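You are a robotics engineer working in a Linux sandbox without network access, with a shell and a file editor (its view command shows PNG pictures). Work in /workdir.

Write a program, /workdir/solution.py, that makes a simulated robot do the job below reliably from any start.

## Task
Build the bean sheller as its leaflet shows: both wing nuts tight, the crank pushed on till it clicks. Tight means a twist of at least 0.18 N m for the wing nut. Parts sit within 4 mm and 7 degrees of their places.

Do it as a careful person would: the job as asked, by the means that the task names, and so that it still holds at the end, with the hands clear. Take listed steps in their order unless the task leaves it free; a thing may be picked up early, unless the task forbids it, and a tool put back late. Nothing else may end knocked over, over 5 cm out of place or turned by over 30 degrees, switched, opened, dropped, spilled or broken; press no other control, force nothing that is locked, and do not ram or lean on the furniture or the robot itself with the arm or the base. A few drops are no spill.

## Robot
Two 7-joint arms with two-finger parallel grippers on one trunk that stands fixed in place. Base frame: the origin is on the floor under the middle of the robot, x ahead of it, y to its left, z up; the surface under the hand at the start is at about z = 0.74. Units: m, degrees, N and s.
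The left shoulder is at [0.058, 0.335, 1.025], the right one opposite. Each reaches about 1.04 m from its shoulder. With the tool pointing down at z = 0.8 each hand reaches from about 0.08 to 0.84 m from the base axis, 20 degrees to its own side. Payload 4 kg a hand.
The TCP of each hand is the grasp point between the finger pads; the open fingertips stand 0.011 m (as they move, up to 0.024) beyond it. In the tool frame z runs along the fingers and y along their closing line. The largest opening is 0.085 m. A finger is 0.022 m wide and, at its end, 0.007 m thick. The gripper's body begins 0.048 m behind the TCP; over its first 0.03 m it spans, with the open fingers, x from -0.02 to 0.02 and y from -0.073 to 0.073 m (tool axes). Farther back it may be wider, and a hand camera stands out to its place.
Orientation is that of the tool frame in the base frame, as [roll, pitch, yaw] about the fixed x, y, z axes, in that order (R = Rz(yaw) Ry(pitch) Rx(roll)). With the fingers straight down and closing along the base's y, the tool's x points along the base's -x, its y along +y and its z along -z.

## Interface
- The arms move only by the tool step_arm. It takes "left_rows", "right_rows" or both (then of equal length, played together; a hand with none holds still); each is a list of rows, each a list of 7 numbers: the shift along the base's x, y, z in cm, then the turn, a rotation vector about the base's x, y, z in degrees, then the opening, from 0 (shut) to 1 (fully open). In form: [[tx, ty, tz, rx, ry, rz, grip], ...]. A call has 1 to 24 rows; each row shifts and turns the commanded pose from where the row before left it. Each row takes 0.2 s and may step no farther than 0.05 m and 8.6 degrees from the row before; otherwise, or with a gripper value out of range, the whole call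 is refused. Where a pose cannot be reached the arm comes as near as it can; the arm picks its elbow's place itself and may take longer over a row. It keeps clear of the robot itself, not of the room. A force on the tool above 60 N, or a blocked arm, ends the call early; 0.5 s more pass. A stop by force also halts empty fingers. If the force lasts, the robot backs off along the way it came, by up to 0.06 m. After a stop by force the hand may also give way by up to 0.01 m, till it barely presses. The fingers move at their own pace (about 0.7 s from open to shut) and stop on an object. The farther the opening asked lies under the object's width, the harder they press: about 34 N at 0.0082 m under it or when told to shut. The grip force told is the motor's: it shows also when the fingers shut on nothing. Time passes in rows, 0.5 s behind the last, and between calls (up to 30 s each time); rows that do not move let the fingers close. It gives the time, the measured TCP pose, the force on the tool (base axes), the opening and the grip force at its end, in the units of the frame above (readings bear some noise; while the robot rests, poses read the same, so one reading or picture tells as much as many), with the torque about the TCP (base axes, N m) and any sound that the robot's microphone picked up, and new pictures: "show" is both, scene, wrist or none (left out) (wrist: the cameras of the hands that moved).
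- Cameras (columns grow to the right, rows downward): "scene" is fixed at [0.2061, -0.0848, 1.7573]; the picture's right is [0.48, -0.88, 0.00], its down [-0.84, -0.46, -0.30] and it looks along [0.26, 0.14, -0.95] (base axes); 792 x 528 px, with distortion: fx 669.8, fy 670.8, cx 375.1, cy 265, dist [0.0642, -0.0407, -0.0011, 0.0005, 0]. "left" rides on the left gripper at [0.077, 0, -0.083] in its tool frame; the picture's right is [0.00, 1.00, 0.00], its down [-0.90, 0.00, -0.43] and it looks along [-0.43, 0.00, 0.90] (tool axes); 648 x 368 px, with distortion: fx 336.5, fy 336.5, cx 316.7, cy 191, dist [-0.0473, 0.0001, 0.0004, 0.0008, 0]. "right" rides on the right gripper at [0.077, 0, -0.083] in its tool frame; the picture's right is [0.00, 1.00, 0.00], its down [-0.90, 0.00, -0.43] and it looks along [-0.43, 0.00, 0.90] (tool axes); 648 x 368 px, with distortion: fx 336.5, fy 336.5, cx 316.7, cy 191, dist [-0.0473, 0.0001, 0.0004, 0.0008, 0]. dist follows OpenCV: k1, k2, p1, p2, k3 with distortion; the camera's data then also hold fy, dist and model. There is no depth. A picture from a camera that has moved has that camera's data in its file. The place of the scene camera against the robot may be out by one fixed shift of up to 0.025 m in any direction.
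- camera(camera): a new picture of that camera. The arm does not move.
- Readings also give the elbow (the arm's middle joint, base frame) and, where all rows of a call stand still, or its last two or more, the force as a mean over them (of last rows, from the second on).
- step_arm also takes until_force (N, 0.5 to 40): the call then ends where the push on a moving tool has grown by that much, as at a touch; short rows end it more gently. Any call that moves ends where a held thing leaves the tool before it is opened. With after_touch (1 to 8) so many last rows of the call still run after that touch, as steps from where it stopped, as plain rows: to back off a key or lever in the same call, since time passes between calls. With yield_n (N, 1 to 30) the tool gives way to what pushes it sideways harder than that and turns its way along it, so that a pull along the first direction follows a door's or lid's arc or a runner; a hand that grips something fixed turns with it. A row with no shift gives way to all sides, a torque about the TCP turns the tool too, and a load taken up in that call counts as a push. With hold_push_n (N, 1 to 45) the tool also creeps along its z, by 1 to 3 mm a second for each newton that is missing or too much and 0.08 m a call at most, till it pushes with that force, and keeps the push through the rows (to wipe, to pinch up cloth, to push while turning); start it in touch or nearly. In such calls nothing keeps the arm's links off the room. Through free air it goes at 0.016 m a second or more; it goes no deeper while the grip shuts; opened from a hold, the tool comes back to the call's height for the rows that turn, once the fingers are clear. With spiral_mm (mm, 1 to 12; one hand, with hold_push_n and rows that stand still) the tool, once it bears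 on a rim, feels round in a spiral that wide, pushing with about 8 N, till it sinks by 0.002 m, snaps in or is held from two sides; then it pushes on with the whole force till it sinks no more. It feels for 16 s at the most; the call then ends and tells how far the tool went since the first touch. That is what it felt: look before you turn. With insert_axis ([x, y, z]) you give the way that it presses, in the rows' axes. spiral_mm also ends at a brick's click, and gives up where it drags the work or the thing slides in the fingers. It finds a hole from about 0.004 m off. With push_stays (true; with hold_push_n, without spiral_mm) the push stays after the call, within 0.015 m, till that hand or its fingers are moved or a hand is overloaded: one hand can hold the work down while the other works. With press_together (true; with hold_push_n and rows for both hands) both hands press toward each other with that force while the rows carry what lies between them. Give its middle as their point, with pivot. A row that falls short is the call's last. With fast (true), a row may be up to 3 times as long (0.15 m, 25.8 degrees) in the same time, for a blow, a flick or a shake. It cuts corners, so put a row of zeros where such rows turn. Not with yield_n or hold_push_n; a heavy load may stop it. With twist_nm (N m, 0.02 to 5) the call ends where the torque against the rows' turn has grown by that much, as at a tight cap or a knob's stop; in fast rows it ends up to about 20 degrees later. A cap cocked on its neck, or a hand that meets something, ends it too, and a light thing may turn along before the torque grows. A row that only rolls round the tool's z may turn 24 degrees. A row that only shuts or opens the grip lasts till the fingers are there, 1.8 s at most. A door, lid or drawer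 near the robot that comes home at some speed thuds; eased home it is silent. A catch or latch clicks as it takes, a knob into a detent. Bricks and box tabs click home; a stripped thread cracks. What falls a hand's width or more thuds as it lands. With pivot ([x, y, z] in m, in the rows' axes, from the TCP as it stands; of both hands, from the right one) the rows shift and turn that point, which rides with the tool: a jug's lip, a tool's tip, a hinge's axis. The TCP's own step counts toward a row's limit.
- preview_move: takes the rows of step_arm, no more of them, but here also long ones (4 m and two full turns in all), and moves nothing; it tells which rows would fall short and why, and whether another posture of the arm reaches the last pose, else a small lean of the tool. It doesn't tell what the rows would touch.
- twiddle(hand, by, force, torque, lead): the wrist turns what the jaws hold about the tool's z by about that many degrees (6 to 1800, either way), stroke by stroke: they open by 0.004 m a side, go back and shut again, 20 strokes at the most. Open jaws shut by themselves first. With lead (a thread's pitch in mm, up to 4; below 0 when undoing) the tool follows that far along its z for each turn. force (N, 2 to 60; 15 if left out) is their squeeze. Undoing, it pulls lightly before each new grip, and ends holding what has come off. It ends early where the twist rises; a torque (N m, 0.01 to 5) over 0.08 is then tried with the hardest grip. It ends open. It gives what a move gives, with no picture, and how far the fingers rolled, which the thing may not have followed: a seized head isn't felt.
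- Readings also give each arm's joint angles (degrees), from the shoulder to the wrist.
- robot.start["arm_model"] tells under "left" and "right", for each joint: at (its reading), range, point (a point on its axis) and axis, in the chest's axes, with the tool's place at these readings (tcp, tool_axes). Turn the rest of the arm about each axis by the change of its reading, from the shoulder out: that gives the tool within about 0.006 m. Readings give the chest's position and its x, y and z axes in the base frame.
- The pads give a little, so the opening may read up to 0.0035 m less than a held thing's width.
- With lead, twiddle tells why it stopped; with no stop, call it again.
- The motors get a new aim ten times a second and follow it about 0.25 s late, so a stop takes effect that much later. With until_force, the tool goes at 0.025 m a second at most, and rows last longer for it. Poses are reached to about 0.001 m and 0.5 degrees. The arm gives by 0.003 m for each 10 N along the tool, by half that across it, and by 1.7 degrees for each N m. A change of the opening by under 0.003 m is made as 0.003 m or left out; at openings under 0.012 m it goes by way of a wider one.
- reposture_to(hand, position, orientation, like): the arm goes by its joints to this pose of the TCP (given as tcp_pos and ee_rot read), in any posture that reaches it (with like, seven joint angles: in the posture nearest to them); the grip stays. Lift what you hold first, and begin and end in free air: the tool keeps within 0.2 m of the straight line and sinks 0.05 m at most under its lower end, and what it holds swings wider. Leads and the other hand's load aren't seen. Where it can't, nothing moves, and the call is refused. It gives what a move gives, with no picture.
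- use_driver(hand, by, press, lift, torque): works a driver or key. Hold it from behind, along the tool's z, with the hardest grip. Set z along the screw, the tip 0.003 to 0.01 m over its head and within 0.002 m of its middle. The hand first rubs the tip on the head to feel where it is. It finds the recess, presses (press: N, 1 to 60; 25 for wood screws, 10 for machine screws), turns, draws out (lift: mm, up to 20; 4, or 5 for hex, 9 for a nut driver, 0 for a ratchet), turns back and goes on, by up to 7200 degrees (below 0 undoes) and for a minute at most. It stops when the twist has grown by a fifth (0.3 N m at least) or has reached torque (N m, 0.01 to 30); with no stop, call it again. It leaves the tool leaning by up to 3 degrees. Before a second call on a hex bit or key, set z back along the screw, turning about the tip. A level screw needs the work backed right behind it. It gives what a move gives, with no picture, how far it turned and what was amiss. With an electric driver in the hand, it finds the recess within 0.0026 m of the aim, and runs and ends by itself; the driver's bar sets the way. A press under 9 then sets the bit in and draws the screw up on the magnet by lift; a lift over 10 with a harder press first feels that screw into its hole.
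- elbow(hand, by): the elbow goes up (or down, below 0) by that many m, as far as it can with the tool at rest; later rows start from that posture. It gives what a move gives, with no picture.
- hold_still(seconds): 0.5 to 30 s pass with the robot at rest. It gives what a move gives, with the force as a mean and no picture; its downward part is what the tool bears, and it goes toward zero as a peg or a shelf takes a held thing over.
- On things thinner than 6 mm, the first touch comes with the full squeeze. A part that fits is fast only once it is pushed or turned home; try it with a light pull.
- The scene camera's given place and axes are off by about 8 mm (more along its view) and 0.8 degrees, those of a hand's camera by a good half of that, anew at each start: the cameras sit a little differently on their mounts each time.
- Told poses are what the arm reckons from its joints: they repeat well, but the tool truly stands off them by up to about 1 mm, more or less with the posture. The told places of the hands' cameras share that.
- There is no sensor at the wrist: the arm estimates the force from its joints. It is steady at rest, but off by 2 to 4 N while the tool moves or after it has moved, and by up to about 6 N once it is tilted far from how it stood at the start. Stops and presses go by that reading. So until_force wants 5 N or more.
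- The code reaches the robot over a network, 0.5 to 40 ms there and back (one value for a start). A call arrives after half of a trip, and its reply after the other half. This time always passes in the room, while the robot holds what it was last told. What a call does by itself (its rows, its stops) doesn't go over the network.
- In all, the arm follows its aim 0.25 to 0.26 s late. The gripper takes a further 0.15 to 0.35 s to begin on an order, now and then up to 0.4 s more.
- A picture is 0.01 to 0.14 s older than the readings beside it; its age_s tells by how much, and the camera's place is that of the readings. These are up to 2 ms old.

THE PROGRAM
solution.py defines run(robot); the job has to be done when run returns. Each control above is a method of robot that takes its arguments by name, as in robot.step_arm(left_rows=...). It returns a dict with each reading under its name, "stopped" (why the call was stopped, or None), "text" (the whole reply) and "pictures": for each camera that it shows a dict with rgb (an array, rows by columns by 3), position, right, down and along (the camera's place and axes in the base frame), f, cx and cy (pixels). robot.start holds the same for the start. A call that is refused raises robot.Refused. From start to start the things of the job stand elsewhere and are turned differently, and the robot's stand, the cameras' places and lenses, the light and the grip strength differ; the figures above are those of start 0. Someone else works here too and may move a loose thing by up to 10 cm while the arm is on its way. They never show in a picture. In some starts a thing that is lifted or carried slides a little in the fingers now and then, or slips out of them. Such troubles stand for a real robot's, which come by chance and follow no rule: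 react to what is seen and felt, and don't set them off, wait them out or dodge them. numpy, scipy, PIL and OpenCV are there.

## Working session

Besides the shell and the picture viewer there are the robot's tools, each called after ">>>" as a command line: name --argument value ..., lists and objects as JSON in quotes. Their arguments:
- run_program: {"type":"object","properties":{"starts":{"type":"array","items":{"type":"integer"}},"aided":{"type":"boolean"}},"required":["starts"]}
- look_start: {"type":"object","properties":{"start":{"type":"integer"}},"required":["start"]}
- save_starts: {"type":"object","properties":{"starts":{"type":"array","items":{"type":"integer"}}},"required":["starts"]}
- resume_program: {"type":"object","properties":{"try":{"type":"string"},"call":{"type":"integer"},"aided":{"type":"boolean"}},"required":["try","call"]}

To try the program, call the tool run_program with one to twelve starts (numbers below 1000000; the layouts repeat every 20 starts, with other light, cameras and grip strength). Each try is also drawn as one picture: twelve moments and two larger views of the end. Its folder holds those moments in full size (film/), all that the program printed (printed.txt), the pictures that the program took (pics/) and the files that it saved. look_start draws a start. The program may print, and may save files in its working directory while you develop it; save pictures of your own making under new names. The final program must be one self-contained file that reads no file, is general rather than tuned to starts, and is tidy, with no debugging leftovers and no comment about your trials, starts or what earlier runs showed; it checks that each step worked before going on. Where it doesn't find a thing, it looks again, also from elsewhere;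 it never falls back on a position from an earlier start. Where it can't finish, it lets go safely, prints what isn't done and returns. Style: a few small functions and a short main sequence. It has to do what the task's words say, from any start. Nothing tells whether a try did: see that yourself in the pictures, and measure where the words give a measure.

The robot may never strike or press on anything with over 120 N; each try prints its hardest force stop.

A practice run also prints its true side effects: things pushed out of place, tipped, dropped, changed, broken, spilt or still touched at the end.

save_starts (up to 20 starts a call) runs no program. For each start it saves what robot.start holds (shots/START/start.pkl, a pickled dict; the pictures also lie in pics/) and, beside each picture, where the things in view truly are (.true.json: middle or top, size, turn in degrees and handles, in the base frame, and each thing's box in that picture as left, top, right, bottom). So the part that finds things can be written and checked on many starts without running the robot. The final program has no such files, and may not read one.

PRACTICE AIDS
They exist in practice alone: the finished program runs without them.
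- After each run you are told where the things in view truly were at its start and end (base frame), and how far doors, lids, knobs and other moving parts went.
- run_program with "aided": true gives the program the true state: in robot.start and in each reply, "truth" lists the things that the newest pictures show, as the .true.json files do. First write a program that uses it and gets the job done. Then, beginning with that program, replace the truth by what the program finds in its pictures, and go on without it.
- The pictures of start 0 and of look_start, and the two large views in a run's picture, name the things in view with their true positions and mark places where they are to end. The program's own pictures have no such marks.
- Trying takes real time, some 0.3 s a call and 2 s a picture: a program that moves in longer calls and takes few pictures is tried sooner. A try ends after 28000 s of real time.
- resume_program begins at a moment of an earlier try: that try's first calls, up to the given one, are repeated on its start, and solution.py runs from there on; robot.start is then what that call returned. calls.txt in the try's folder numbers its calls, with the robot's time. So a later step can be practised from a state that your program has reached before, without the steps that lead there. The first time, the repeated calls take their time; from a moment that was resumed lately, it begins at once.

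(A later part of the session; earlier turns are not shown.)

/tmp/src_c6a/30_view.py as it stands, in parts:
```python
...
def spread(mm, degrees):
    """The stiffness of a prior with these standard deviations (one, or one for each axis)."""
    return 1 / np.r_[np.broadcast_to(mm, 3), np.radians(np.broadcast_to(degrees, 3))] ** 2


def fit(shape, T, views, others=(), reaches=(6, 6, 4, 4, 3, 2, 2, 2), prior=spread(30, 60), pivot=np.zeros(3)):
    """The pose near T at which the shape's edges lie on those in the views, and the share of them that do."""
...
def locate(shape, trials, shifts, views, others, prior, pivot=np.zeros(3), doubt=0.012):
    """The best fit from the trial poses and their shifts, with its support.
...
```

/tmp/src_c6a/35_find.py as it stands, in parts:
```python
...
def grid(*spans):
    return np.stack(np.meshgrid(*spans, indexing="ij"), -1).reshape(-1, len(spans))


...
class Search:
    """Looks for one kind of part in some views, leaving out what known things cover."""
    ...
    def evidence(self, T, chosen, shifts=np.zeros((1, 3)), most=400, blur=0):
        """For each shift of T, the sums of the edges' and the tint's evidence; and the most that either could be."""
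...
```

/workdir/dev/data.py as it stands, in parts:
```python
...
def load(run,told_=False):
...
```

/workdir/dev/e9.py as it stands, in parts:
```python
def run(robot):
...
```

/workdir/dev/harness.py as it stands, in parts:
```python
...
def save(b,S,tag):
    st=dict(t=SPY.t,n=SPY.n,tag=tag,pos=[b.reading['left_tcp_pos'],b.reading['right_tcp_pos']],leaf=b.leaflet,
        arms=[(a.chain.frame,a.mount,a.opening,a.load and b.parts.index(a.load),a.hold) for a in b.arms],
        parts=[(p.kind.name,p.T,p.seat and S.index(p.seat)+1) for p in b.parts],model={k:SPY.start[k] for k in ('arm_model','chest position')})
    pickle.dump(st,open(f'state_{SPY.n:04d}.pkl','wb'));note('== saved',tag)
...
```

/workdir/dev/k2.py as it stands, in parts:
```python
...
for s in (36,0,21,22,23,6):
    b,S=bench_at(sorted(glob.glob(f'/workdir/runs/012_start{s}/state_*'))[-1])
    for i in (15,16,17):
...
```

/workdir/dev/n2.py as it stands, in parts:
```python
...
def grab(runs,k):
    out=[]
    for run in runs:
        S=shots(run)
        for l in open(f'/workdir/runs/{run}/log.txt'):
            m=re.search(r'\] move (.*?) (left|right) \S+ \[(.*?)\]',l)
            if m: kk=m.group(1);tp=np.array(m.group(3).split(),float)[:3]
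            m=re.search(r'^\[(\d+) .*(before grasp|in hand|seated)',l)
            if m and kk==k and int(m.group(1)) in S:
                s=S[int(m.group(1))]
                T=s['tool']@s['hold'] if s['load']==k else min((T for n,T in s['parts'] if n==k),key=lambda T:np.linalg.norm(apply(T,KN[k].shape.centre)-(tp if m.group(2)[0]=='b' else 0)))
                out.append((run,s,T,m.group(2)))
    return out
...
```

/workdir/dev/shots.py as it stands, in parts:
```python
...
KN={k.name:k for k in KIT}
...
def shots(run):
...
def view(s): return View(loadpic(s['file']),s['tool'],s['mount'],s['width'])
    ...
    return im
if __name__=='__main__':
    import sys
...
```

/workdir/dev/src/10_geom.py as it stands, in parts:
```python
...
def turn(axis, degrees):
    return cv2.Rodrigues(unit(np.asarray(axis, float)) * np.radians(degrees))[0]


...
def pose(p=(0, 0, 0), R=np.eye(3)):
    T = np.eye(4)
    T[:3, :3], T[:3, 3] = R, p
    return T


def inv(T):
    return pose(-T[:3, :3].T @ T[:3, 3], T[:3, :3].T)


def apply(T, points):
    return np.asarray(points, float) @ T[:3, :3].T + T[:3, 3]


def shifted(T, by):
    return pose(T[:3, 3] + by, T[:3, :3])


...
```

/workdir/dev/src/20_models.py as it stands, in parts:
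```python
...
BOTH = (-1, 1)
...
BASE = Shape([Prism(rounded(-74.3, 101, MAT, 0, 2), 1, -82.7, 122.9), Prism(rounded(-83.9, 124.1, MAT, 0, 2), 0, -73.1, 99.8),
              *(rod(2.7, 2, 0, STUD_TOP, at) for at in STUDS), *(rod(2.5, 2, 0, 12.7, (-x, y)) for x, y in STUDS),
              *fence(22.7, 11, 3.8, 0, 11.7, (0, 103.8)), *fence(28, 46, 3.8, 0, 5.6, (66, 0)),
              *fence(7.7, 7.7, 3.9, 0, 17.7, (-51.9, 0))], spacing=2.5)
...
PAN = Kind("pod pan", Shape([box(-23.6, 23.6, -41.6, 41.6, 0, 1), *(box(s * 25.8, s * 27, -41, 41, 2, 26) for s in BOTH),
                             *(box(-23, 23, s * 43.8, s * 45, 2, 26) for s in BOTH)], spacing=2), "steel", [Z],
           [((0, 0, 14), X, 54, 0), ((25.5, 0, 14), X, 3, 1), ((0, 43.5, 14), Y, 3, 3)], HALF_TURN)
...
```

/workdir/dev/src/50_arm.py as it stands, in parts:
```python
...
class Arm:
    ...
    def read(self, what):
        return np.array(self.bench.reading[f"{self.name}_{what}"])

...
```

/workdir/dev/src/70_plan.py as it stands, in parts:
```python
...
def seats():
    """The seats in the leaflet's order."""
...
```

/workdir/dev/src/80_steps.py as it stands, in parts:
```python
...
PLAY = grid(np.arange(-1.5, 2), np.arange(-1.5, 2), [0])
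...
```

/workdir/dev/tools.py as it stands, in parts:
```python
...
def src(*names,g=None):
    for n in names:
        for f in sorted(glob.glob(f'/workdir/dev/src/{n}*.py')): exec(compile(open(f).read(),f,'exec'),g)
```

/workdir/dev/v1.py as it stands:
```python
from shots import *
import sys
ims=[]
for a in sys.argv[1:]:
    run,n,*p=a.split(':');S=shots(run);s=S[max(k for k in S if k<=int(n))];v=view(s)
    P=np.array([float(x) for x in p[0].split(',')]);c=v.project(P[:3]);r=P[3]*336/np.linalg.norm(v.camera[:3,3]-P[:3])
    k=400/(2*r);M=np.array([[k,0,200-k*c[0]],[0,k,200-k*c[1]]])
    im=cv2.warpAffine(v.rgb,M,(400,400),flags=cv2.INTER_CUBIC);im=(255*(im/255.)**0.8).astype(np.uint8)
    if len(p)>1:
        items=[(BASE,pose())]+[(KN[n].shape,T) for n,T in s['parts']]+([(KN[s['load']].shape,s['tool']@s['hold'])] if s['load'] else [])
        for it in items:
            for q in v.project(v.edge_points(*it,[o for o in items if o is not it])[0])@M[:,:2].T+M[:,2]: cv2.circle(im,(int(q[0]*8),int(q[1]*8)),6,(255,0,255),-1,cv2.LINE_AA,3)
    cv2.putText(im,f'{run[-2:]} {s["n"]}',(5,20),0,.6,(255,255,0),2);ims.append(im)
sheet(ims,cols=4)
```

>>> resume_program --try "020_start36" --call 613 --aided true

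```text
start 36: the program ran to its end; ended at 1320 s after 90 calls; force stops 0; side effects: none; picture: runs/023_start36/film.png
truly, at the start (base frame, m): side frame middle [0.623, 0.28, 0.811], turned -90.0 degrees; brass bearing middle [0.613, -0.038, 0.76], turned -45.0 degrees; white bearing middle [0.7, -0.144, 0.755], turned -42.0 degrees; black bearing middle [0.702, -0.271, 0.752], turned -107.0 degrees; red buffer middle [0.621, -0.251, 0.76], turned -58.0 degrees; side frame middle [0.623, 0.34, 0.811], turned -90.0 degrees; brass bearing middle [0.695, -0.205, 0.748], turned 0.0 degrees; white bearing middle [0.634, -0.106, 0.767], turned -91.0 degrees; black bearing middle [0.587, -0.205, 0.764], turned -26.0 degrees; red buffer middle [0.576, -0.275, 0.76], turned -90.0 degrees; black roller middle [0.527, 0.397, 0.772], turned 0.0 degrees; white roller middle [0.457, 0.386, 0.772], turned 0.0 degrees; feed chute middle [0.626, 0.437, 0.786], turned 11.0 degrees; gear guard middle [0.706, 0.387, 0.795], turned 13.0 degrees; top plate middle [0.383, 0.385, 0.765], turned -90.0 degrees; pod pan middle [0.379, 0.185, 0.765], turned 10.0 degrees
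truly, at the end (base frame, m): side frame middle [0.557, 0.028, 0.825], turned 90.0 degrees; brass bearing middle [0.556, 0.154, 0.814], turned -90.0 degrees; white bearing middle [0.557, 0.028, 0.837], turned -90.0 degrees; black bearing middle [0.557, 0.028, 0.865], turned -90.0 degrees; side frame middle [0.556, 0.154, 0.825], turned 90.0 degrees; brass bearing middle [0.557, 0.028, 0.814], turned -90.0 degrees; white bearing middle [0.556, 0.154, 0.837], turned -90.0 degrees; black bearing middle [0.556, 0.154, 0.865], turned 90.0 degrees; red buffer middle [0.556, 0.154, 0.875], turned 145.0 degrees; black roller middle [0.556, 0.105, 0.822], turned 0.0 degrees; white roller middle [0.557, 0.095, 0.853], turned 0.0 degrees; feed chute middle [0.507, 0.09, 0.8], turned -90.0 degrees; gear guard middle [0.556, 0.192, 0.821], turned -90.0 degrees; top plate middle [0.557, 0.09, 0.888], turned 90.0 degrees; pod pan middle [0.621, 0.092, 0.779], turned 90.0 degrees; wing nut middle [0.39, -0.056, 0.759], turned -16.0 degrees
snag stopped in row 3 (left hand): the held thing left the tool; the commanded pose is now the measured one
cpu 7.834843954
```

```bash
cd /workdir/dev; cat ../runs/023_start36/log.txt | cut -c1-260
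```

```text
[613 1222s] restored /workdir/runs/020_start36/state_0613.pkl
[618 1241s] studied crank 545.15 [0.37 0.26] 545.93 [0.37 0.26] [-0.05  0.46  0.05] TRUE [-0.2 -0.5  0.2] tilt 90 vs 0
[618 1241s] move crank right 11.9 [-149.61 -204.     14.48    0.1   165.27    0.34] [ -35.31 -100.7    88.16    0.    135.      0.  ] True
[621 1250s] before grasp [ 0.05 -0.12  0.17 -0.19 -0.11 -0.17] 0.45 TRUE [-0.2 -0.5  0. ] tilt 90 vs 0
[628 1260s] gripped 6.5 42.1 [2.1 1.9 1.8] [ 0.23 -0.65  0.61 -0.28  0.16  0.36]
[630 1261s] in hand [-0.42 -0.32  0.67  0.39 -0.98  0.3 ] 0.48 6.5 TRUE [ 0.8 -0.3 -0.2] tilt 90 vs 1
[637 1274s] in hand [ 0.07  0.03 -0.18  0.4   0.14 -0.01] 0.47 6.5 
[637 1274s] base seen [-0.32 -0.48  0.07  0.3  -0.01  0.02] 0.48
[637 1274s] mate seen [ 0.21  0.08  0.03 -0.    0.   -0.04] 0.4
[645 1282s] == saved crank before shaft
[645 1282s] goal [ -0.16 -82.4   87.1    0.29 -30.    -0.1 ]
[646 1284s] sink stopped in row 6 (right hand): the force on the tool changed [  0.12 -15.5   -0.11  -0.09  -0.02  -0.03] [ 1.9 -0.3 -0.9]
[647 1284s] 
[649 1290s] spiral [ 2.94 -2.64 -2.03 -0.9  -1.32 -0.17] [-0.4 -2.7  0.9]
[650 1291s] sink None [ 0.14 -2.61 -0.3  -0.57 -0.02 -0.3 ] [ 0.49 -5.9   2.1 ]
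[651 1291s] 
[652 1292s] == saved crank on shaft
[653 1293s] push None [ 0.58 -2.43 -0.57 -0.53 -0.12 -0.37] [-0.51 -7.6   2.8 ] [-10.43  10.99  32.5 ] [ -0.08  19.83 151.05] 6.5
[654 1293s] [('white roller', [0.555, 0.094, 0.853], 1.0, [0.835, 0.87]), ('top plate', [0.555, 0.089, 0.888], 90.0, [0.884, 0.892])]
[655 1294s] push None [ 0.71 -2.31 -0.53 -0.68 -0.12 -0.62] [-0.21 -9.7   1.7 ] [-10.33  10.99  32.5 ] [ -0.08  19.83 151.05] 6.5
[656 1294s] [('white roller', [0.555, 0.094, 0.853], 1.0, [0.835, 0.87]), ('top plate', [0.555, 0.089, 0.888], 90.0, [0.884, 0.892])]
[657 1295s] push None [ 0.88 -2.2  -1.02 -0.83 -0.22 -0.88] [ -2.12 -11.2    3.9 ] [-10.33  10.99  32.3 ] [  0.02  19.83 151.05] 6.5
[658 1295s] [('white roller', [0.555, 0.094, 0.853], 1.0, [0.835, 0.87]), ('top plate', [0.555, 0.089, 0.888], 90.0, [0.884, 0.892])]
[659 1296s] push None [ 0.84 -1.93 -1.12 -0.97 -0.12 -0.85] [ -3.72 -13.3    2.49] [-10.03  10.99  32.5 ] [  0.12  19.83 151.05] 6.5
[660 1296s] [('white roller', [0.556, 0.094, 0.853], 1.0, [0.835, 0.87]), ('top plate', [0.555, 0.089, 0.888], 90.0, [0.884, 0.892])]
[661 1297s] push None [ 0.89 -1.1  -0.7  -1.21 -0.22 -0.83] [ -4.73 -17.39   4.19] [-9.93 10.99 32.1 ] [  0.12  19.83 151.05] 6.5
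[662 1297s] [('white roller', [0.556, 0.094, 0.853], 2.0, [0.835, 0.87]), ('top plate', [0.555, 0.089, 0.888], 90.0, [0.884, 0.892])]
[663 1298s] push None [ 0.99 -0.96 -0.8  -1.26 -0.32 -0.92] [ -5.33 -19.79   5.39] [-9.83 11.19 32.  ] [  0.22  19.83 151.05] 6.5
[664 1298s] [('white roller', [0.556, 0.094, 0.853], 2.0, [0.835, 0.871]), ('top plate', [0.556, 0.089, 0.888], 90.0, [0.884, 0.892])]
[665 1298s] push None [ 1.04 -0.85 -1.   -1.46 -0.32 -0.97] [ -6.73 -22.59   6.19] [-9.43 11.49 31.9 ] [  0.22  19.93 151.05] 6.5
[666 1298s] [('white roller', [0.556, 0.094, 0.853], 2.0, [0.835, 0.871]), ('top plate', [0.556, 0.089, 0.888], 90.0, [0.884, 0.892])]
[667 1300s] push None [ 1.01 -0.81 -1.19 -1.7  -0.42 -1.11] [ -6.24 -24.69   6.49] [-9.63 11.29 32.  ] [  0.32  19.93 151.05] 6.5
[668 1300s] [('white roller', [0.556, 0.094, 0.853], 2.0, [0.835, 0.871]), ('top plate', [0.556, 0.089, 0.888], 90.0, [0.884, 0.892])]
[669 1300s] push None [ 1.1  -0.72 -1.34 -1.85 -0.32 -1.22] [ -7.04 -26.99   5.89] [-9.23 11.49 31.9 ] [  0.62  20.13 150.95] 6.5
[670 1300s] [('white roller', [0.556, 0.094, 0.853], 2.0, [0.835, 0.871]), ('top plate', [0.556, 0.089, 0.888], 90.0, [0.884, 0.892])]
[671 1301s] push None [ 1.22 -0.61 -1.62 -2.04 -0.42 -1.27] [ -8.64 -29.99   7.59] [-9.23 11.59 31.9 ] [  0.62  20.13 150.95] 6.8
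[672 1301s] [('white roller', [0.556, 0.094, 0.853], 3.0, [0.835, 0.871]), ('top plate', [0.556, 0.089, 0.888], 90.0, [0.884, 0.892])]
[673 1302s] push None [ 1.35 -0.7  -1.47 -2.23 -0.32 -1.32] [ -9.05 -30.99   6.79] [-9.23 11.49 31.8 ] [  0.72  20.23 150.95] 6.8
[674 1302s] [('white roller', [0.556, 0.094, 0.853], 3.0, [0.835, 0.871]), ('top plate', [0.556, 0.089, 0.888], 90.0, [0.884, 0.892])]
[675 1303s] push None [ 1.48 -0.54 -1.5  -2.33 -0.42 -1.34] [-10.15 -33.49   7.29] [-8.93 11.59 31.8 ] [  0.82  20.33 150.95] 6.8
[676 1303s] [('white roller', [0.557, 0.095, 0.853], 3.0, [0.835, 0.871]), ('top plate', [0.556, 0.089, 0.888], 90.0, [0.884, 0.892])]
[677 1304s] push None [ 1.53 -0.44 -1.7  -2.53 -0.42 -1.39] [ -9.65 -35.89   7.49] [-8.83 11.99 31.8 ] [  0.92  20.43 150.95] 6.8
[678 1304s] [('white roller', [0.557, 0.095, 0.853], 3.0, [0.835, 0.872]), ('top plate', [0.556, 0.089, 0.888], 90.0, [0.884, 0.892])]
[679 1305s] push None [ 1.52 -0.19 -1.86 -2.77 -0.42 -1.53] [-11.26 -38.79   8.09] [-8.83 11.99 31.5 ] [  1.02  20.53 150.95] 6.8
[680 1305s] [('white roller', [0.557, 0.095, 0.853], 4.0, [0.835, 0.872]), ('top plate', [0.556, 0.089, 0.888], 90.0, [0.884, 0.892])]
[681 1306s] push None [ 1.66 -0.08 -2.1  -2.96 -0.42 -1.58] [-12.86 -41.68   8.58] [-8.53 12.19 31.5 ] [  1.02  20.63 150.95] 6.8
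[682 1306s] [('white roller', [0.557, 0.095, 0.853], 4.0, [0.834, 0.872]), ('top plate', [0.556, 0.089, 0.888], 90.0, [0.884, 0.892])]
[683 1307s] push None [ 1.68  0.07 -2.3  -3.06 -0.52 -1.6 ] [-11.96 -42.79   8.68] [-8.53 12.09 31.4 ] [  1.22  20.83 151.05] 6.8
[684 1307s] [('white roller', [0.557, 0.095, 0.853], 4.0, [0.834, 0.872]), ('top plate', [0.556, 0.089, 0.888], 90.0, [0.884, 0.892])]
[685 1308s] push None [ 1.97  0.21 -2.75 -3.3  -0.51 -1.74] [-12.77 -45.08   8.88] [-8.33 12.49 31.4 ] [  1.32  20.93 151.05] 7.2
[686 1308s] [('white roller', [0.557, 0.095, 0.853], 4.0, [0.834, 0.873]), ('top plate', [0.556, 0.09, 0.888], 90.0, [0.884, 0.892])]
[687 1309s] push None [ 2.08  0.4  -3.45 -3.45 -0.31 -1.85] [-12.07 -47.19   9.78] [-8.13 12.59 31.4 ] [  1.42  21.13 151.05] 7.2
[688 1309s] [('white roller', [0.557, 0.096, 0.853], 4.0, [0.834, 0.873]), ('top plate', [0.557, 0.09, 0.888], 90.0, [0.884, 0.892])]
[689 1310s] push None [ 2.05  0.52 -4.26 -3.65 -0.31 -2.05] [-10.77 -48.59  10.18] [-8.13 12.79 31.6 ] [  1.52  21.23 151.05] 7.2
[690 1310s] [('white roller', [0.557, 0.096, 0.853], 4.0, [0.834, 0.873]), ('top plate', [0.557, 0.09, 0.888], 90.0, [0.884, 0.892])]
[691 1311s] push None [ 2.03  0.45 -4.94 -3.7  -0.31 -2.13] [ -9.17 -48.39  10.08] [-8.03 13.09 31.5 ] [  1.62  21.33 151.05] 7.2
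[692 1311s] [('white roller', [0.557, 0.096, 0.853], 4.0, [0.834, 0.873]), ('top plate', [0.557, 0.09, 0.888], 90.0, [0.884, 0.892])]
[697 1315s] [('white roller', [0.556, 0.095, 0.854], 0.0, [0.836, 0.872]), ('top plate', [0.557, 0.09, 0.888], 90.0, [0.884, 0.892])] [ 0.31  0.25 -0.76 -0.63  0.18 -0.54] [ 0.29 -2.7  -2.3 ]
[698 1315s] == saved crank clicked
[702 1319s] [('white roller', [0.557, 0.095, 0.853], 0.0, [0.834, 0.871]), ('top plate', [0.557, 0.09, 0.888], 90.0, [0.884, 0.892])]
[703 1320s] SNAG stopped in row 3 (left hand): the held thing left the tool; the commanded pose is now the measured one
```

```bash
cd /workdir/dev; sed 's/[a-z]* joints allow a turn[^]]*]//' ../runs/023_start36/texts.txt | grep -v camera | awk '$1>=644' | cut -c1-330 | head -24; grep -i -o "[^/]*\(click\|sound\|heard\)[^/]*" ../runs/*/texts.txt | cut -c1-200 | head; python3 v1.py 023_start36:637:0,-100,80,50 023_start36:637:0,-100,80,50:m 023_start36:644:0,-100,80,40 023_start36:647:0,-100,80,40 023_start36:651:0,-100,80,40 023_start36:662:0,-100,80,40 023_start36:697:0,-100,80,40 023_start36:702:0,-100,70,60; python3 -c "
from PIL import Image
im=Image.open('/workdir/runs/023_start36/film.png');a=Image.open('/workdir/pics/a.png');W=Image.new('RGB',(1600,1300));W.paste(a,(0,0));W.paste(im.crop((0,600,1280,1000)).resize((1600,500)),(0,800));W.save('/workdir/pics/a.png')"
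```

```text
645 step_arm right {} |  [0.5172, -0.0307, 0.8545] [2.7, 0.3, -1.1] [-0.09, 0.07, 0.08] 0.0065 42.2
646 step_arm right {'until_force': 6} |  / stopped in row 6 (right hand): the force on the tool changed by as much as was asked; the commanded pose now lies on the row's line, as far along as the tool got [0.5176, -0.0257, 0.8543] [1.9, -0.3, -0.9] [-0.43, 0.16, -0.11] 0.0065 42.3
649 step_arm right {'hold_push_n': 8, 'spiral_mm': 4} |  / the right tool went since the first touch: [0.0028, 0.0126, -0.0011] / stopped in row 2 (right hand): it sank and bears again, or is held from two sides; the commanded pose is now the measured one [0.5208, -0.0125, 0.8535] [-0.4, -2.7, 0.9] [-0.06, -0.07, 0.2] 0.0065 41.
650 step_arm right {'until_force': 6} |  [0.5211, -0.0125, 0.854] [0.5, -5.9, 2.1] [-0.31, 0.24, -0.02] 0.0065 42.0
652 step_arm right {} |  [0.5212, -0.0125, 0.8541] [0.6, -5.9, 2.0] [-0.31, 0.24, -0.01] 0.0065 41.9
653 step_arm right {} |  [0.5216, -0.0123, 0.8539] [-0.5, -7.6, 2.8] [-0.34, 0.11, -0.1] 0.0065 41.6
655 step_arm right {} |  [0.5216, -0.012, 0.854] [-0.2, -9.7, 1.7] [-0.32, 0.08, -0.13] 0.0065 41.6
657 step_arm right {} |  [0.5219, -0.0117, 0.8536] [-2.1, -11.2, 3.9] [-0.42, 0.01, -0.34] 0.0065 42.2
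659 step_arm right {} |  [0.5219, -0.0114, 0.8536] [-3.7, -13.3, 2.5] [-0.33, -0.15, -0.3] 0.0065 42.1
661 step_arm right {} |  / heard: snap [0.5217, -0.0105, 0.854] [-4.7, -17.4, 4.2] [-0.21, -0.01, -0.14] 0.0065 42.1
663 step_arm right {} |  [0.5218, -0.0103, 0.8539] [-5.3, -19.8, 5.4] [-0.21, -0.05, -0.14] 0.0065 41.6
665 step_arm right {} |  [0.5219, -0.0101, 0.8538] [-6.7, -22.6, 6.2] [-0.23, -0.09, -0.16] 0.0065 41.5
667 step_arm right {} |  [0.5219, -0.0099, 0.8536] [-6.2, -24.7, 6.5] [-0.25, -0.1, -0.16] 0.0065 42.0
669 step_arm right {} |  [0.522, -0.0097, 0.8536] [-7.0, -27.0, 5.9] [-0.26, -0.08, -0.18] 0.0065 42.1
671 step_arm right {} |  [0.5222, -0.0095, 0.8534] [-8.6, -30.0, 7.6] [-0.26, -0.13, -0.2] 0.0068 42.1
673 step_arm right {} |  [0.5222, -0.0095, 0.8537] [-9.0, -31.0, 6.8] [-0.25, -0.12, -0.23] 0.0068 41.8
675 step_arm right {} |  [0.5223, -0.0093, 0.8537] [-10.1, -33.5, 7.3] [-0.28, -0.13, -0.24] 0.0068 42.4
677 step_arm right {} |  [0.5224, -0.0091, 0.8536] [-9.6, -35.9, 7.5] [-0.31, -0.15, -0.22] 0.0068 42.3
679 step_arm right {} |  [0.5224, -0.0087, 0.8535] [-11.2, -38.8, 8.1] [-0.33, -0.17, -0.25] 0.0068 42.0
681 step_arm right {} |  [0.5226, -0.0085, 0.8534] [-12.8, -41.7, 8.6] [-0.38, -0.19, -0.28] 0.0068 41.9
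683 step_arm right {} |  [0.5227, -0.0083, 0.8532] [-11.9, -42.8, 8.7] [-0.38, -0.19, -0.28] 0.0068 42.8
685 step_arm right {} |  [0.5231, -0.008, 0.853] [-12.7, -45.1, 8.9] [-0.4, -0.18, -0.29] 0.0072 41.8
687 step_arm right {} |  [0.5235, -0.0077, 0.8526] [-12.0, -47.2, 9.8] [-0.3, -0.02, -0.2] 0.0072 41.9
689 step_arm right {} |  [0.5238, -0.0074, 0.8519] [-10.7, -48.6, 10.2] [-0.32, -0.04, -0.15] 0.0072 42.4
../runs/023_start36/texts.txt: heard: snap [0.5217, -0.0105, 0.854] [-4.7, -17.4, 4.2] [-0.21, -0.01, -0.14] 0.0065 42.1
```

View /workdir/pics/a.png

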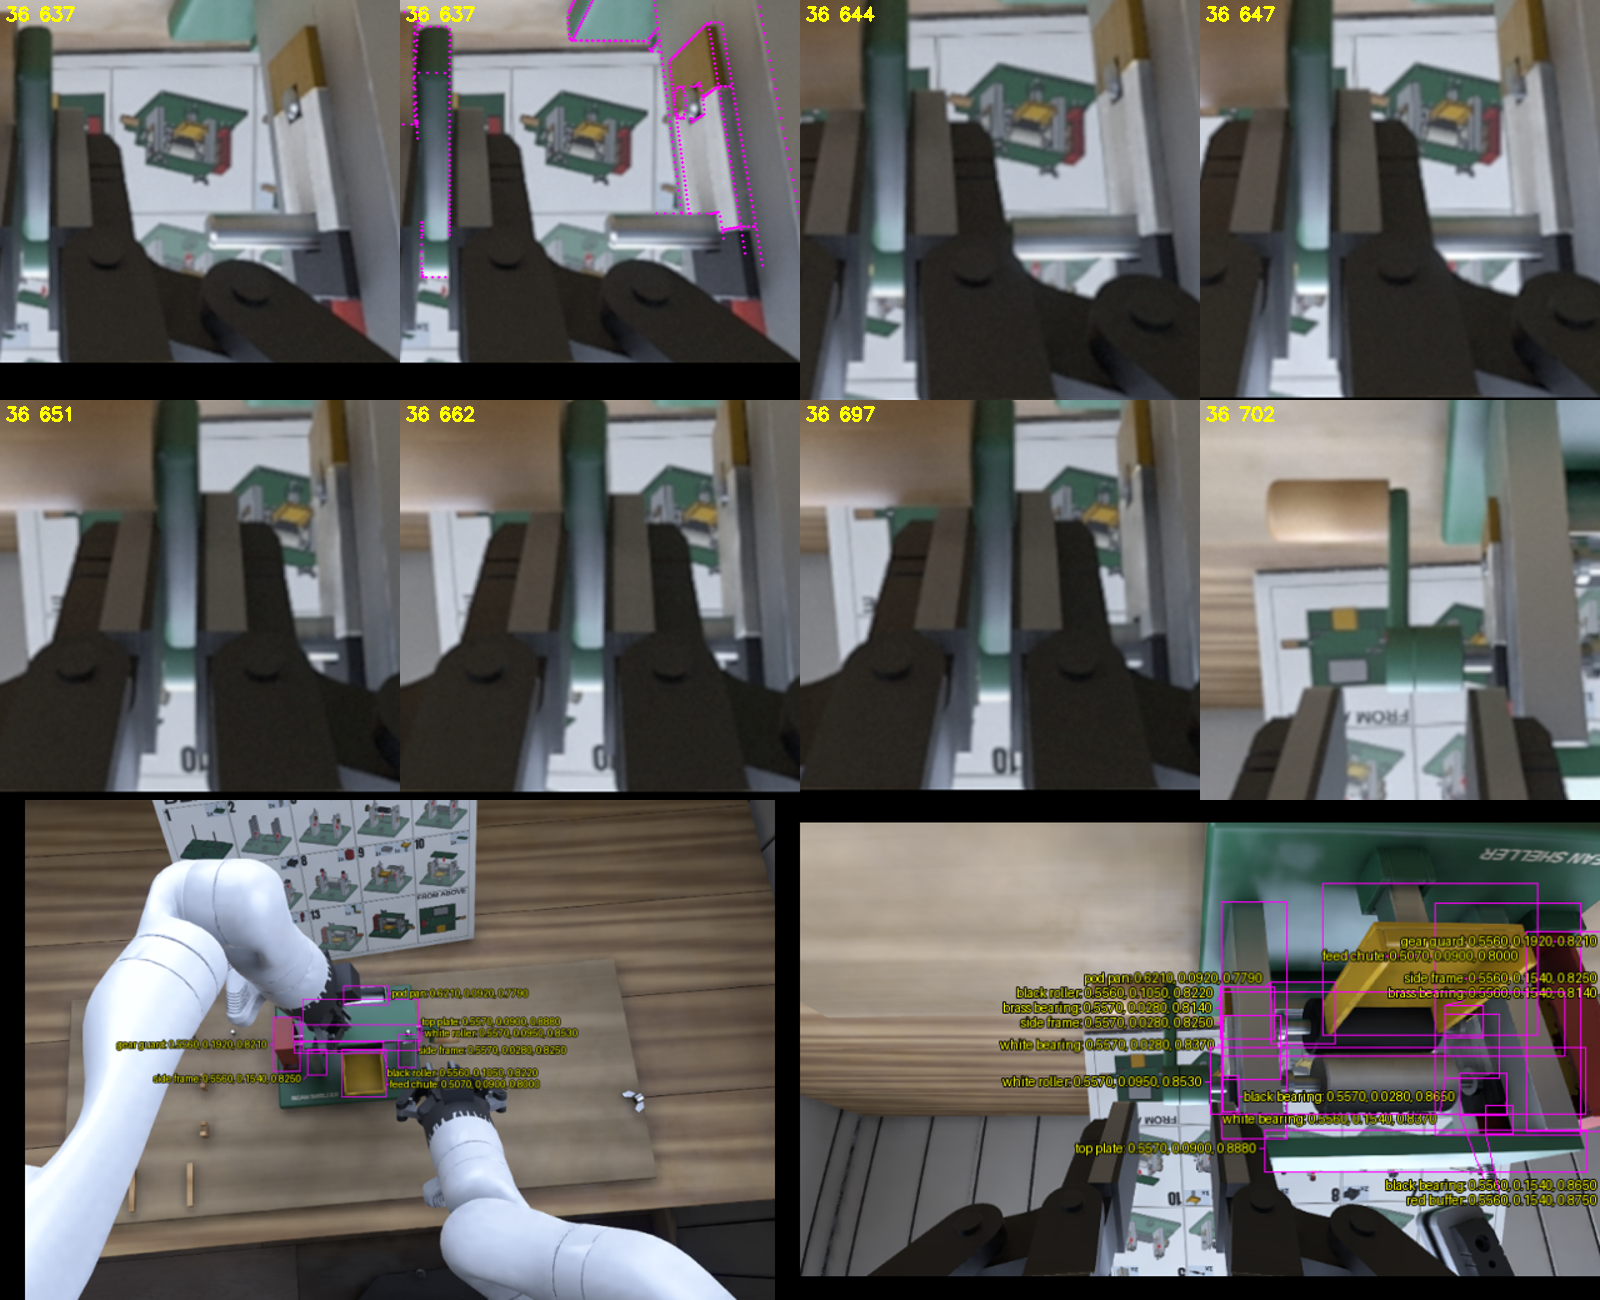

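```bash
cd /workdir/dev
cat > i1.py <<'E'
from shots import *
import re,sys
src('70',g=globals())
ON_BASE = spread((1, 1, 0.7), 0.2);PLAY = grid(np.arange(-1.5, 2), np.arange(-1.5, 2), [0])
def insp(views,kind,T,others):
    shape=kind.shape;centre=apply(T,shape.centre)
    trials = [shifted(T, Z * z) for z in range(0, kind.fall + 12, 2)]
    trials += [pose(centre + Z * 2.6, turn(X, s * 3)) @ pose(-centre) @ T for s in BOTH if shape.radius > 50]
    found, seen = locate(shape, trials, PLAY, views, others, spread((0.8, 0.8, 2), 2), shape.centre, 0.003)
    s=Search(kind,views,others);sums,full=s.evidence(found,range(len(views)))
    return f"{seen:.2f} up {apply(found-T,shape.corners)[:,2].max():5.1f} tint {sums[1,0]/full[1]:.2f}"
def one(run):
    S=shots(run);ns=sorted(S);out=[];SE=seats()
    N=[int(m.group(1)) for m in re.finditer(r'\[(\d+) \d+s\] seated',open(f'/workdir/runs/{run}/log.txt').read())]
    st=pickle.load(open(sorted(glob.glob(f'/workdir/runs/{run}/state_*'))[-1],'rb'))
    P={i-1:(KN[n],T) for n,T,i in st['parts'] if i}
    if 12 in P: P[12]=(PAN,pose((66,0,0)))
    def vs(i):
        V=[view(S[n]) for n in ns[ns.index(N[i])-1:ns.index(N[i])+1]]
        for v in V: v.tool=inv(fit(BASE,pose(),[v],[(P[j][0].shape,P[j][1]) for j in range(i+1)],prior=ON_BASE,pivot=apply(P[i][1],P[i][0].shape.centre))[0])@v.tool
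        return V
    prev={2:0,3:1,5:2,6:3,8:5,9:6,10:8,11:9,4:3,7:4,14:7,13:7,12:7}
    for i in range(15):
        oth=lambda k:[(BASE,pose())]+[(P[j][0].shape,P[j][1]) for j in range(k)]
        kind,T=P[i];V=vs(i)
        l=f"{i:2d} {kind.name:14s} {run[9:]:3s} good {insp(V,kind,T,oth(i))} | low4 {insp(V,kind,shifted(T,-Z*4),oth(i))}"
        if i in prev: l+=f" | absent {insp(vs(prev[i]),kind,T,oth(prev[i]+1))}"
        out.append(l)
    return out
if __name__=='__main__':
    from multiprocessing import Pool
    cv2.setNumThreads(1)
    with Pool(2) as p: print('\n'.join(sorted(sum(p.map(one,[f'012_start{s}' for s in (0,21,22,23,36,6)]),[]))))
E
time OMP_NUM_THREADS=1 python3 i1.py
```

```text
 0 side frame     0   good 0.50 up  -0.3 tint 0.21 | low4 0.50 up   3.7 tint 0.22
 0 side frame     21  good 0.50 up  -0.2 tint 0.16 | low4 0.50 up   3.8 tint 0.16
 0 side frame     22  good 0.50 up  -0.2 tint 0.20 | low4 0.50 up   3.8 tint 0.20
 0 side frame     23  good 0.50 up  -0.1 tint 0.05 | low4 0.50 up   3.8 tint 0.05
 0 side frame     36  good 0.49 up  -0.2 tint 0.24 | low4 0.49 up   3.8 tint 0.24
 0 side frame     6   good 0.51 up  -0.4 tint 0.05 | low4 0.51 up   3.5 tint 0.05
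 1 side frame     0   good 0.55 up   0.0 tint 0.12 | low4 0.55 up   4.0 tint 0.12
 1 side frame     21  good 0.48 up  -0.3 tint 0.39 | low4 0.48 up   3.6 tint 0.39
 1 side frame     22  good 0.54 up  -0.7 tint 0.49 | low4 0.54 up   3.3 tint 0.49
 1 side frame     23  good 0.53 up  -0.3 tint 0.38 | low4 0.53 up   3.7 tint 0.38
 1 side frame     36  good 0.55 up  -0.3 tint 0.13 | low4 0.55 up   3.6 tint 0.12
 1 side frame     6   good 0.54 up   0.0 tint 0.09 | low4 0.54 up   3.9 tint 0.09
 2 brass bearing  0   good 0.35 up   1.0 tint 0.00 | low4 0.35 up   3.6 tint 0.00 | absent 0.13 up   3.6 tint 0.00
 2 brass bearing  21  good 0.38 up   0.9 tint 0.00 | low4 0.38 up   4.9 tint 0.00 | absent 0.11 up   4.9 tint 0.00
 2 brass bearing  22  good 0.36 up   0.2 tint 0.00 | low4 0.36 up   3.9 tint 0.00 | absent 0.13 up   2.4 tint 0.00
 2 brass bearing  23  good 0.33 up   1.0 tint 0.00 | low4 0.33 up   5.0 tint 0.00 | absent 0.10 up   9.0 tint 0.00
 2 brass bearing  36  good 0.40 up   0.1 tint 0.00 | low4 0.40 up   4.1 tint 0.00 | absent 0.11 up   2.9 tint 0.00
 2 brass bearing  6   good 0.31 up   1.4 tint 0.00 | low4 0.31 up   5.4 tint 0.00 | absent 0.12 up   6.1 tint 0.00
 3 brass bearing  0   good 0.34 up  -0.5 tint 0.00 | low4 0.34 up   3.4 tint 0.00 | absent 0.09 up   7.7 tint 0.00
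 3 brass bearing  21  good 0.37 up  -0.1 tint 0.00 | low4 0.37 up   3.9 tint 0.00 | absent 0.10 up   8.7 tint -0.18
 3 brass bearing  22  good 0.35 up  -0.1 tint 0.00 | low4 0.35 up   3.6 tint 0.00 | absent 0.10 up   9.4 tint -0.14
 3 brass bearing  23  good 0.34 up   0.0 tint 0.00 | low4 0.34 up   3.6 tint 0.00 | absent 0.10 up   8.1 tint -0.18
 3 brass bearing  36  good 0.37 up   0.8 tint 0.00 | low4 0.36 up   4.1 tint 0.00 | absent 0.11 up   3.7 tint 0.00
 3 brass bearing  6   good 0.36 up  -0.3 tint 0.00 | low4 0.36 up   3.6 tint 0.00 | absent 0.13 up   6.7 tint 0.00
 4 black roller   0   good 0.36 up  -0.2 tint 0.00 | low4 0.36 up   2.5 tint 0.00 | absent 0.09 up   8.1 tint 0.00
 4 black roller   21  good 0.35 up  -0.7 tint 0.00 | low4 0.35 up   2.9 tint 0.00 | absent 0.11 up   5.7 tint 0.00
 4 black roller   22  good 0.35 up  -1.3 tint 0.00 | low4 0.36 up   2.3 tint 0.00 | absent 0.10 up   0.8 tint 0.00
 4 black roller   23  good 0.37 up  -0.5 tint 0.00 | low4 0.37 up   2.2 tint 0.00 | absent 0.09 up   7.2 tint 0.00
 4 black roller   36  good 0.38 up  -0.0 tint 0.00 | low4 0.38 up   3.0 tint 0.00 | absent 0.08 up   1.2 tint 0.00
 4 black roller   6   good 0.38 up  -0.5 tint 0.00 | low4 0.38 up   3.0 tint 0.00 | absent 0.10 up   8.1 tint 0.00
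 5 white bearing  0   good 0.38 up  -0.1 tint 0.00 | low4 0.38 up   3.8 tint 0.00 | absent 0.14 up   1.7 tint 0.00
 5 white bearing  21  good 0.44 up  -0.0 tint 0.00 | low4 0.44 up   3.9 tint 0.00 | absent 0.16 up   0.5 tint 0.00
 5 white bearing  22  good 0.43 up  -0.2 tint 0.00 | low4 0.43 up   3.8 tint 0.00 | absent 0.14 up  -1.1 tint 0.00
 5 white bearing  23  good 0.39 up  -0.2 tint 0.00 | low4 0.39 up   3.6 tint 0.00 | absent 0.17 up  -0.6 tint 0.00
 5 white bearing  36  good 0.46 up  -0.7 tint 0.00 | low4 0.46 up   3.3 tint 0.00 | absent 0.16 up  -0.9 tint -0.00
 5 white bearing  6   good 0.41 up  -0.1 tint 0.00 | low4 0.41 up   4.0 tint 0.00 | absent 0.18 up   0.7 tint 0.00
 6 white bearing  0   good 0.43 up  -0.4 tint 0.00 | low4 0.43 up   3.6 tint 0.00 | absent 0.10 up  -0.9 tint 0.00
 6 white bearing  21  good 0.39 up  -0.3 tint 0.00 | low4 0.39 up   3.7 tint 0.00 | absent 0.17 up   1.3 tint 0.00
 6 white bearing  22  good 0.39 up  -0.4 tint 0.00 | low4 0.39 up   3.4 tint 0.00 | absent 0.18 up   1.1 tint 0.00
 6 white bearing  23  good 0.41 up  31.0 tint 0.01 | low4 0.41 up  35.0 tint 0.01 | absent 0.26 up  -0.3 tint 0.00
 6 white bearing  36  good 0.40 up  -0.5 tint 0.00 | low4 0.40 up   3.5 tint 0.00 | absent 0.17 up   1.2 tint 0.00
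 6 white bearing  6   good 0.39 up  -0.0 tint 0.00 | low4 0.39 up   3.9 tint 0.00 | absent 0.18 up   1.1 tint 0.00
 7 white roller   0   good 0.35 up  -0.4 tint -0.00 | low4 0.35 up   3.6 tint -0.00 | absent 0.09 up  10.5 tint -0.04
 7 white roller   21  good 0.36 up  -0.5 tint 0.00 | low4 0.36 up   3.5 tint 0.00 | absent 0.06 up   0.3 tint 0.00
 7 white roller   22  good 0.36 up   0.0 tint -0.00 | low4 0.37 up   2.5 tint -0.00 | absent 0.07 up   8.7 tint -0.03
 7 white roller   23  good 0.35 up   1.0 tint 0.00 | low4 0.36 up   5.5 tint 0.00 | absent 0.09 up   7.8 tint -0.03
 7 white roller   36  good 0.38 up  -0.4 tint 0.00 | low4 0.38 up   2.6 tint 0.00 | absent 0.05 up  -0.3 tint -0.02
 7 white roller   6   good 0.37 up  -0.1 tint 0.00 | low4 0.38 up   3.0 tint 0.00 | absent 0.11 up   1.6 tint -0.02
 8 black bearing  0   good 0.33 up   0.4 tint 0.00 | low4 0.33 up   4.4 tint 0.00 | absent 0.12 up   0.0 tint 0.00
 8 black bearing  21  good 0.35 up   0.6 tint 0.00 | low4 0.35 up   4.6 tint 0.00 | absent 0.17 up  17.9 tint -0.04
 8 black bearing  22  good 0.31 up   0.7 tint 0.00 | low4 0.31 up   4.5 tint 0.00 | absent 0.14 up   4.0 tint 0.00
 8 black bearing  23  good 0.33 up   0.4 tint 0.00 | low4 0.33 up   4.6 tint 0.00 | absent 0.18 up  18.5 tint -0.04
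 8 black bearing  36  good 0.32 up   1.0 tint 0.01 | low4 0.32 up   5.0 tint 0.01 | absent 0.15 up   3.3 tint 0.00
 8 black bearing  6   good 0.33 up   1.1 tint 0.00 | low4 0.33 up   4.9 tint 0.00 | absent 0.16 up   2.6 tint 0.00
 9 black bearing  0   good 0.27 up   0.5 tint 0.00 | low4 0.28 up   3.5 tint 0.00 | absent 0.14 up   1.2 tint 0.00
 9 black bearing  21  good 0.33 up   0.3 tint 0.00 | low4 0.33 up   4.3 tint 0.00 | absent 0.12 up   3.2 tint -0.05
 9 black bearing  22  good 0.32 up   0.4 tint 0.00 | low4 0.32 up   4.4 tint 0.00 | absent 0.13 up   0.4 tint -0.01
 9 black bearing  23  good 0.28 up   0.6 tint 0.00 | low4 0.28 up   4.5 tint 0.00 | absent 0.13 up   4.2 tint -0.08
 9 black bearing  36  good 0.33 up   0.3 tint 0.00 | low4 0.33 up   4.3 tint 0.00 | absent 0.15 up   5.8 tint 0.00
 9 black bearing  6   good 0.29 up  -0.3 tint 0.00 | low4 0.29 up   3.7 tint 0.00 | absent 0.09 up   1.7 tint 0.00
10 red buffer     0   good 0.49 up   3.2 tint 0.00 | low4 0.49 up   6.9 tint 0.00 | absent 0.13 up   5.8 tint 0.00
10 red buffer     21  good 0.48 up   4.6 tint 0.00 | low4 0.48 up   8.6 tint 0.00 | absent 0.14 up   6.9 tint 0.00
10 red buffer     22  good 0.49 up   4.0 tint 0.00 | low4 0.49 up   8.0 tint 0.00 | absent 0.10 up   4.2 tint 0.00
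10 red buffer     23  good 0.48 up   5.2 tint 0.00 | low4 0.48 up   9.2 tint 0.00 | absent 0.13 up   4.0 tint 0.00
10 red buffer     36  good 0.50 up   1.2 tint 0.00 | low4 0.49 up   5.0 tint 0.00 | absent 0.10 up  13.7 tint -0.37
10 red buffer     6   good 0.49 up   7.3 tint 0.00 | low4 0.49 up  11.3 tint 0.00 | absent 0.11 up  11.2 tint -0.27
11 red buffer     0   good 0.45 up   3.3 tint 0.00 | low4 0.45 up   7.3 tint 0.00 | absent 0.14 up   4.0 tint 0.00
11 red buffer     21  good 0.45 up   5.6 tint 0.00 | low4 0.45 up   9.6 tint 0.00 | absent 0.12 up   6.4 tint 0.00
11 red buffer     22  good 0.47 up   2.4 tint 0.00 | low4 0.47 up   6.4 tint 0.00 | absent 0.15 up   3.4 tint 0.00
11 red buffer     23  good 0.46 up   0.4 tint 0.00 | low4 0.46 up   3.6 tint 0.00 | absent 0.14 up   4.4 tint -0.01
11 red buffer     36  good 0.47 up   0.6 tint 0.00 | low4 0.47 up   4.4 tint 0.00 | absent 0.13 up   3.2 tint 0.00
11 red buffer     6   good 0.46 up   4.5 tint 0.00 | low4 0.46 up   8.5 tint 0.00 | absent 0.12 up   3.9 tint 0.00
12 pod pan        0   good 0.36 up   4.8 tint 0.01 | low4 0.36 up   8.8 tint 0.01 | absent 0.14 up   2.4 tint -0.02
12 pod pan        21  good 0.34 up   0.4 tint 0.01 | low4 0.34 up   4.7 tint 0.01 | absent 0.15 up   5.5 tint -0.02
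12 pod pan        22  good 0.35 up   3.0 tint 0.01 | low4 0.35 up   7.0 tint 0.01 | absent 0.13 up   5.9 tint -0.09
12 pod pan        23  good 0.37 up   0.8 tint 0.01 | low4 0.37 up   4.8 tint 0.01 | absent 0.12 up   3.2 tint -0.03
12 pod pan        36  good 0.38 up   0.1 tint 0.01 | low4 0.40 up   1.9 tint 0.00 | absent 0.14 up   6.4 tint -0.09
12 pod pan        6   good 0.35 up   5.1 tint 0.01 | low4 0.35 up   9.1 tint 0.01 | absent 0.13 up   6.3 tint -0.10
13 feed chute     0   good 0.44 up  -0.6 tint 0.00 | low4 0.44 up   2.9 tint 0.00 | absent 0.15 up   0.4 tint -0.18
13 feed chute     21  good 0.40 up  -0.4 tint 0.27 | low4 0.40 up   3.8 tint 0.27 | absent 0.10 up  -0.4 tint -0.21
13 feed chute     22  good 0.11 up   7.1 tint 0.04 | low4 0.13 up   5.4 tint 0.04 | absent 0.13 up  -0.6 tint -0.20
13 feed chute     23  good 0.40 up  -0.1 tint 0.20 | low4 0.41 up   3.6 tint 0.20 | absent 0.12 up   4.1 tint -0.22
13 feed chute     36  good 0.44 up  -0.3 tint 0.23 | low4 0.44 up   3.6 tint 0.23 | absent 0.14 up   4.8 tint -0.21
13 feed chute     6   good 0.41 up   1.0 tint 0.13 | low4 0.41 up   3.3 tint 0.13 | absent 0.10 up   4.2 tint -0.20
14 top plate      0   good 0.47 up   2.8 tint 0.05 | low4 0.47 up   6.8 tint 0.05 | absent 0.14 up   3.1 tint -0.10
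14 top plate      21  good 0.49 up   3.0 tint 0.02 | low4 0.49 up   6.9 tint 0.02 | absent 0.15 up   2.2 tint -0.06
14 top plate      22  good 0.50 up   2.1 tint -0.00 | low4 0.50 up   6.4 tint -0.00 | absent 0.17 up   2.8 tint -0.14
14 top plate      23  good 0.50 up   4.0 tint 0.03 | low4 0.50 up   7.9 tint 0.03 | absent 0.15 up   4.7 tint -0.13
14 top plate      36  good 0.47 up  -0.1 tint 0.03 | low4 0.47 up   3.9 tint 0.03 | absent 0.14 up   5.1 tint -0.14
14 top plate      6   good 0.46 up   3.0 tint 0.04 | low4 0.46 up   7.0 tint 0.04 | absent 0.19 up   1.4 tint -0.10
real	0m39.811s
user	1m15.897s
sys	0m1.671s
```

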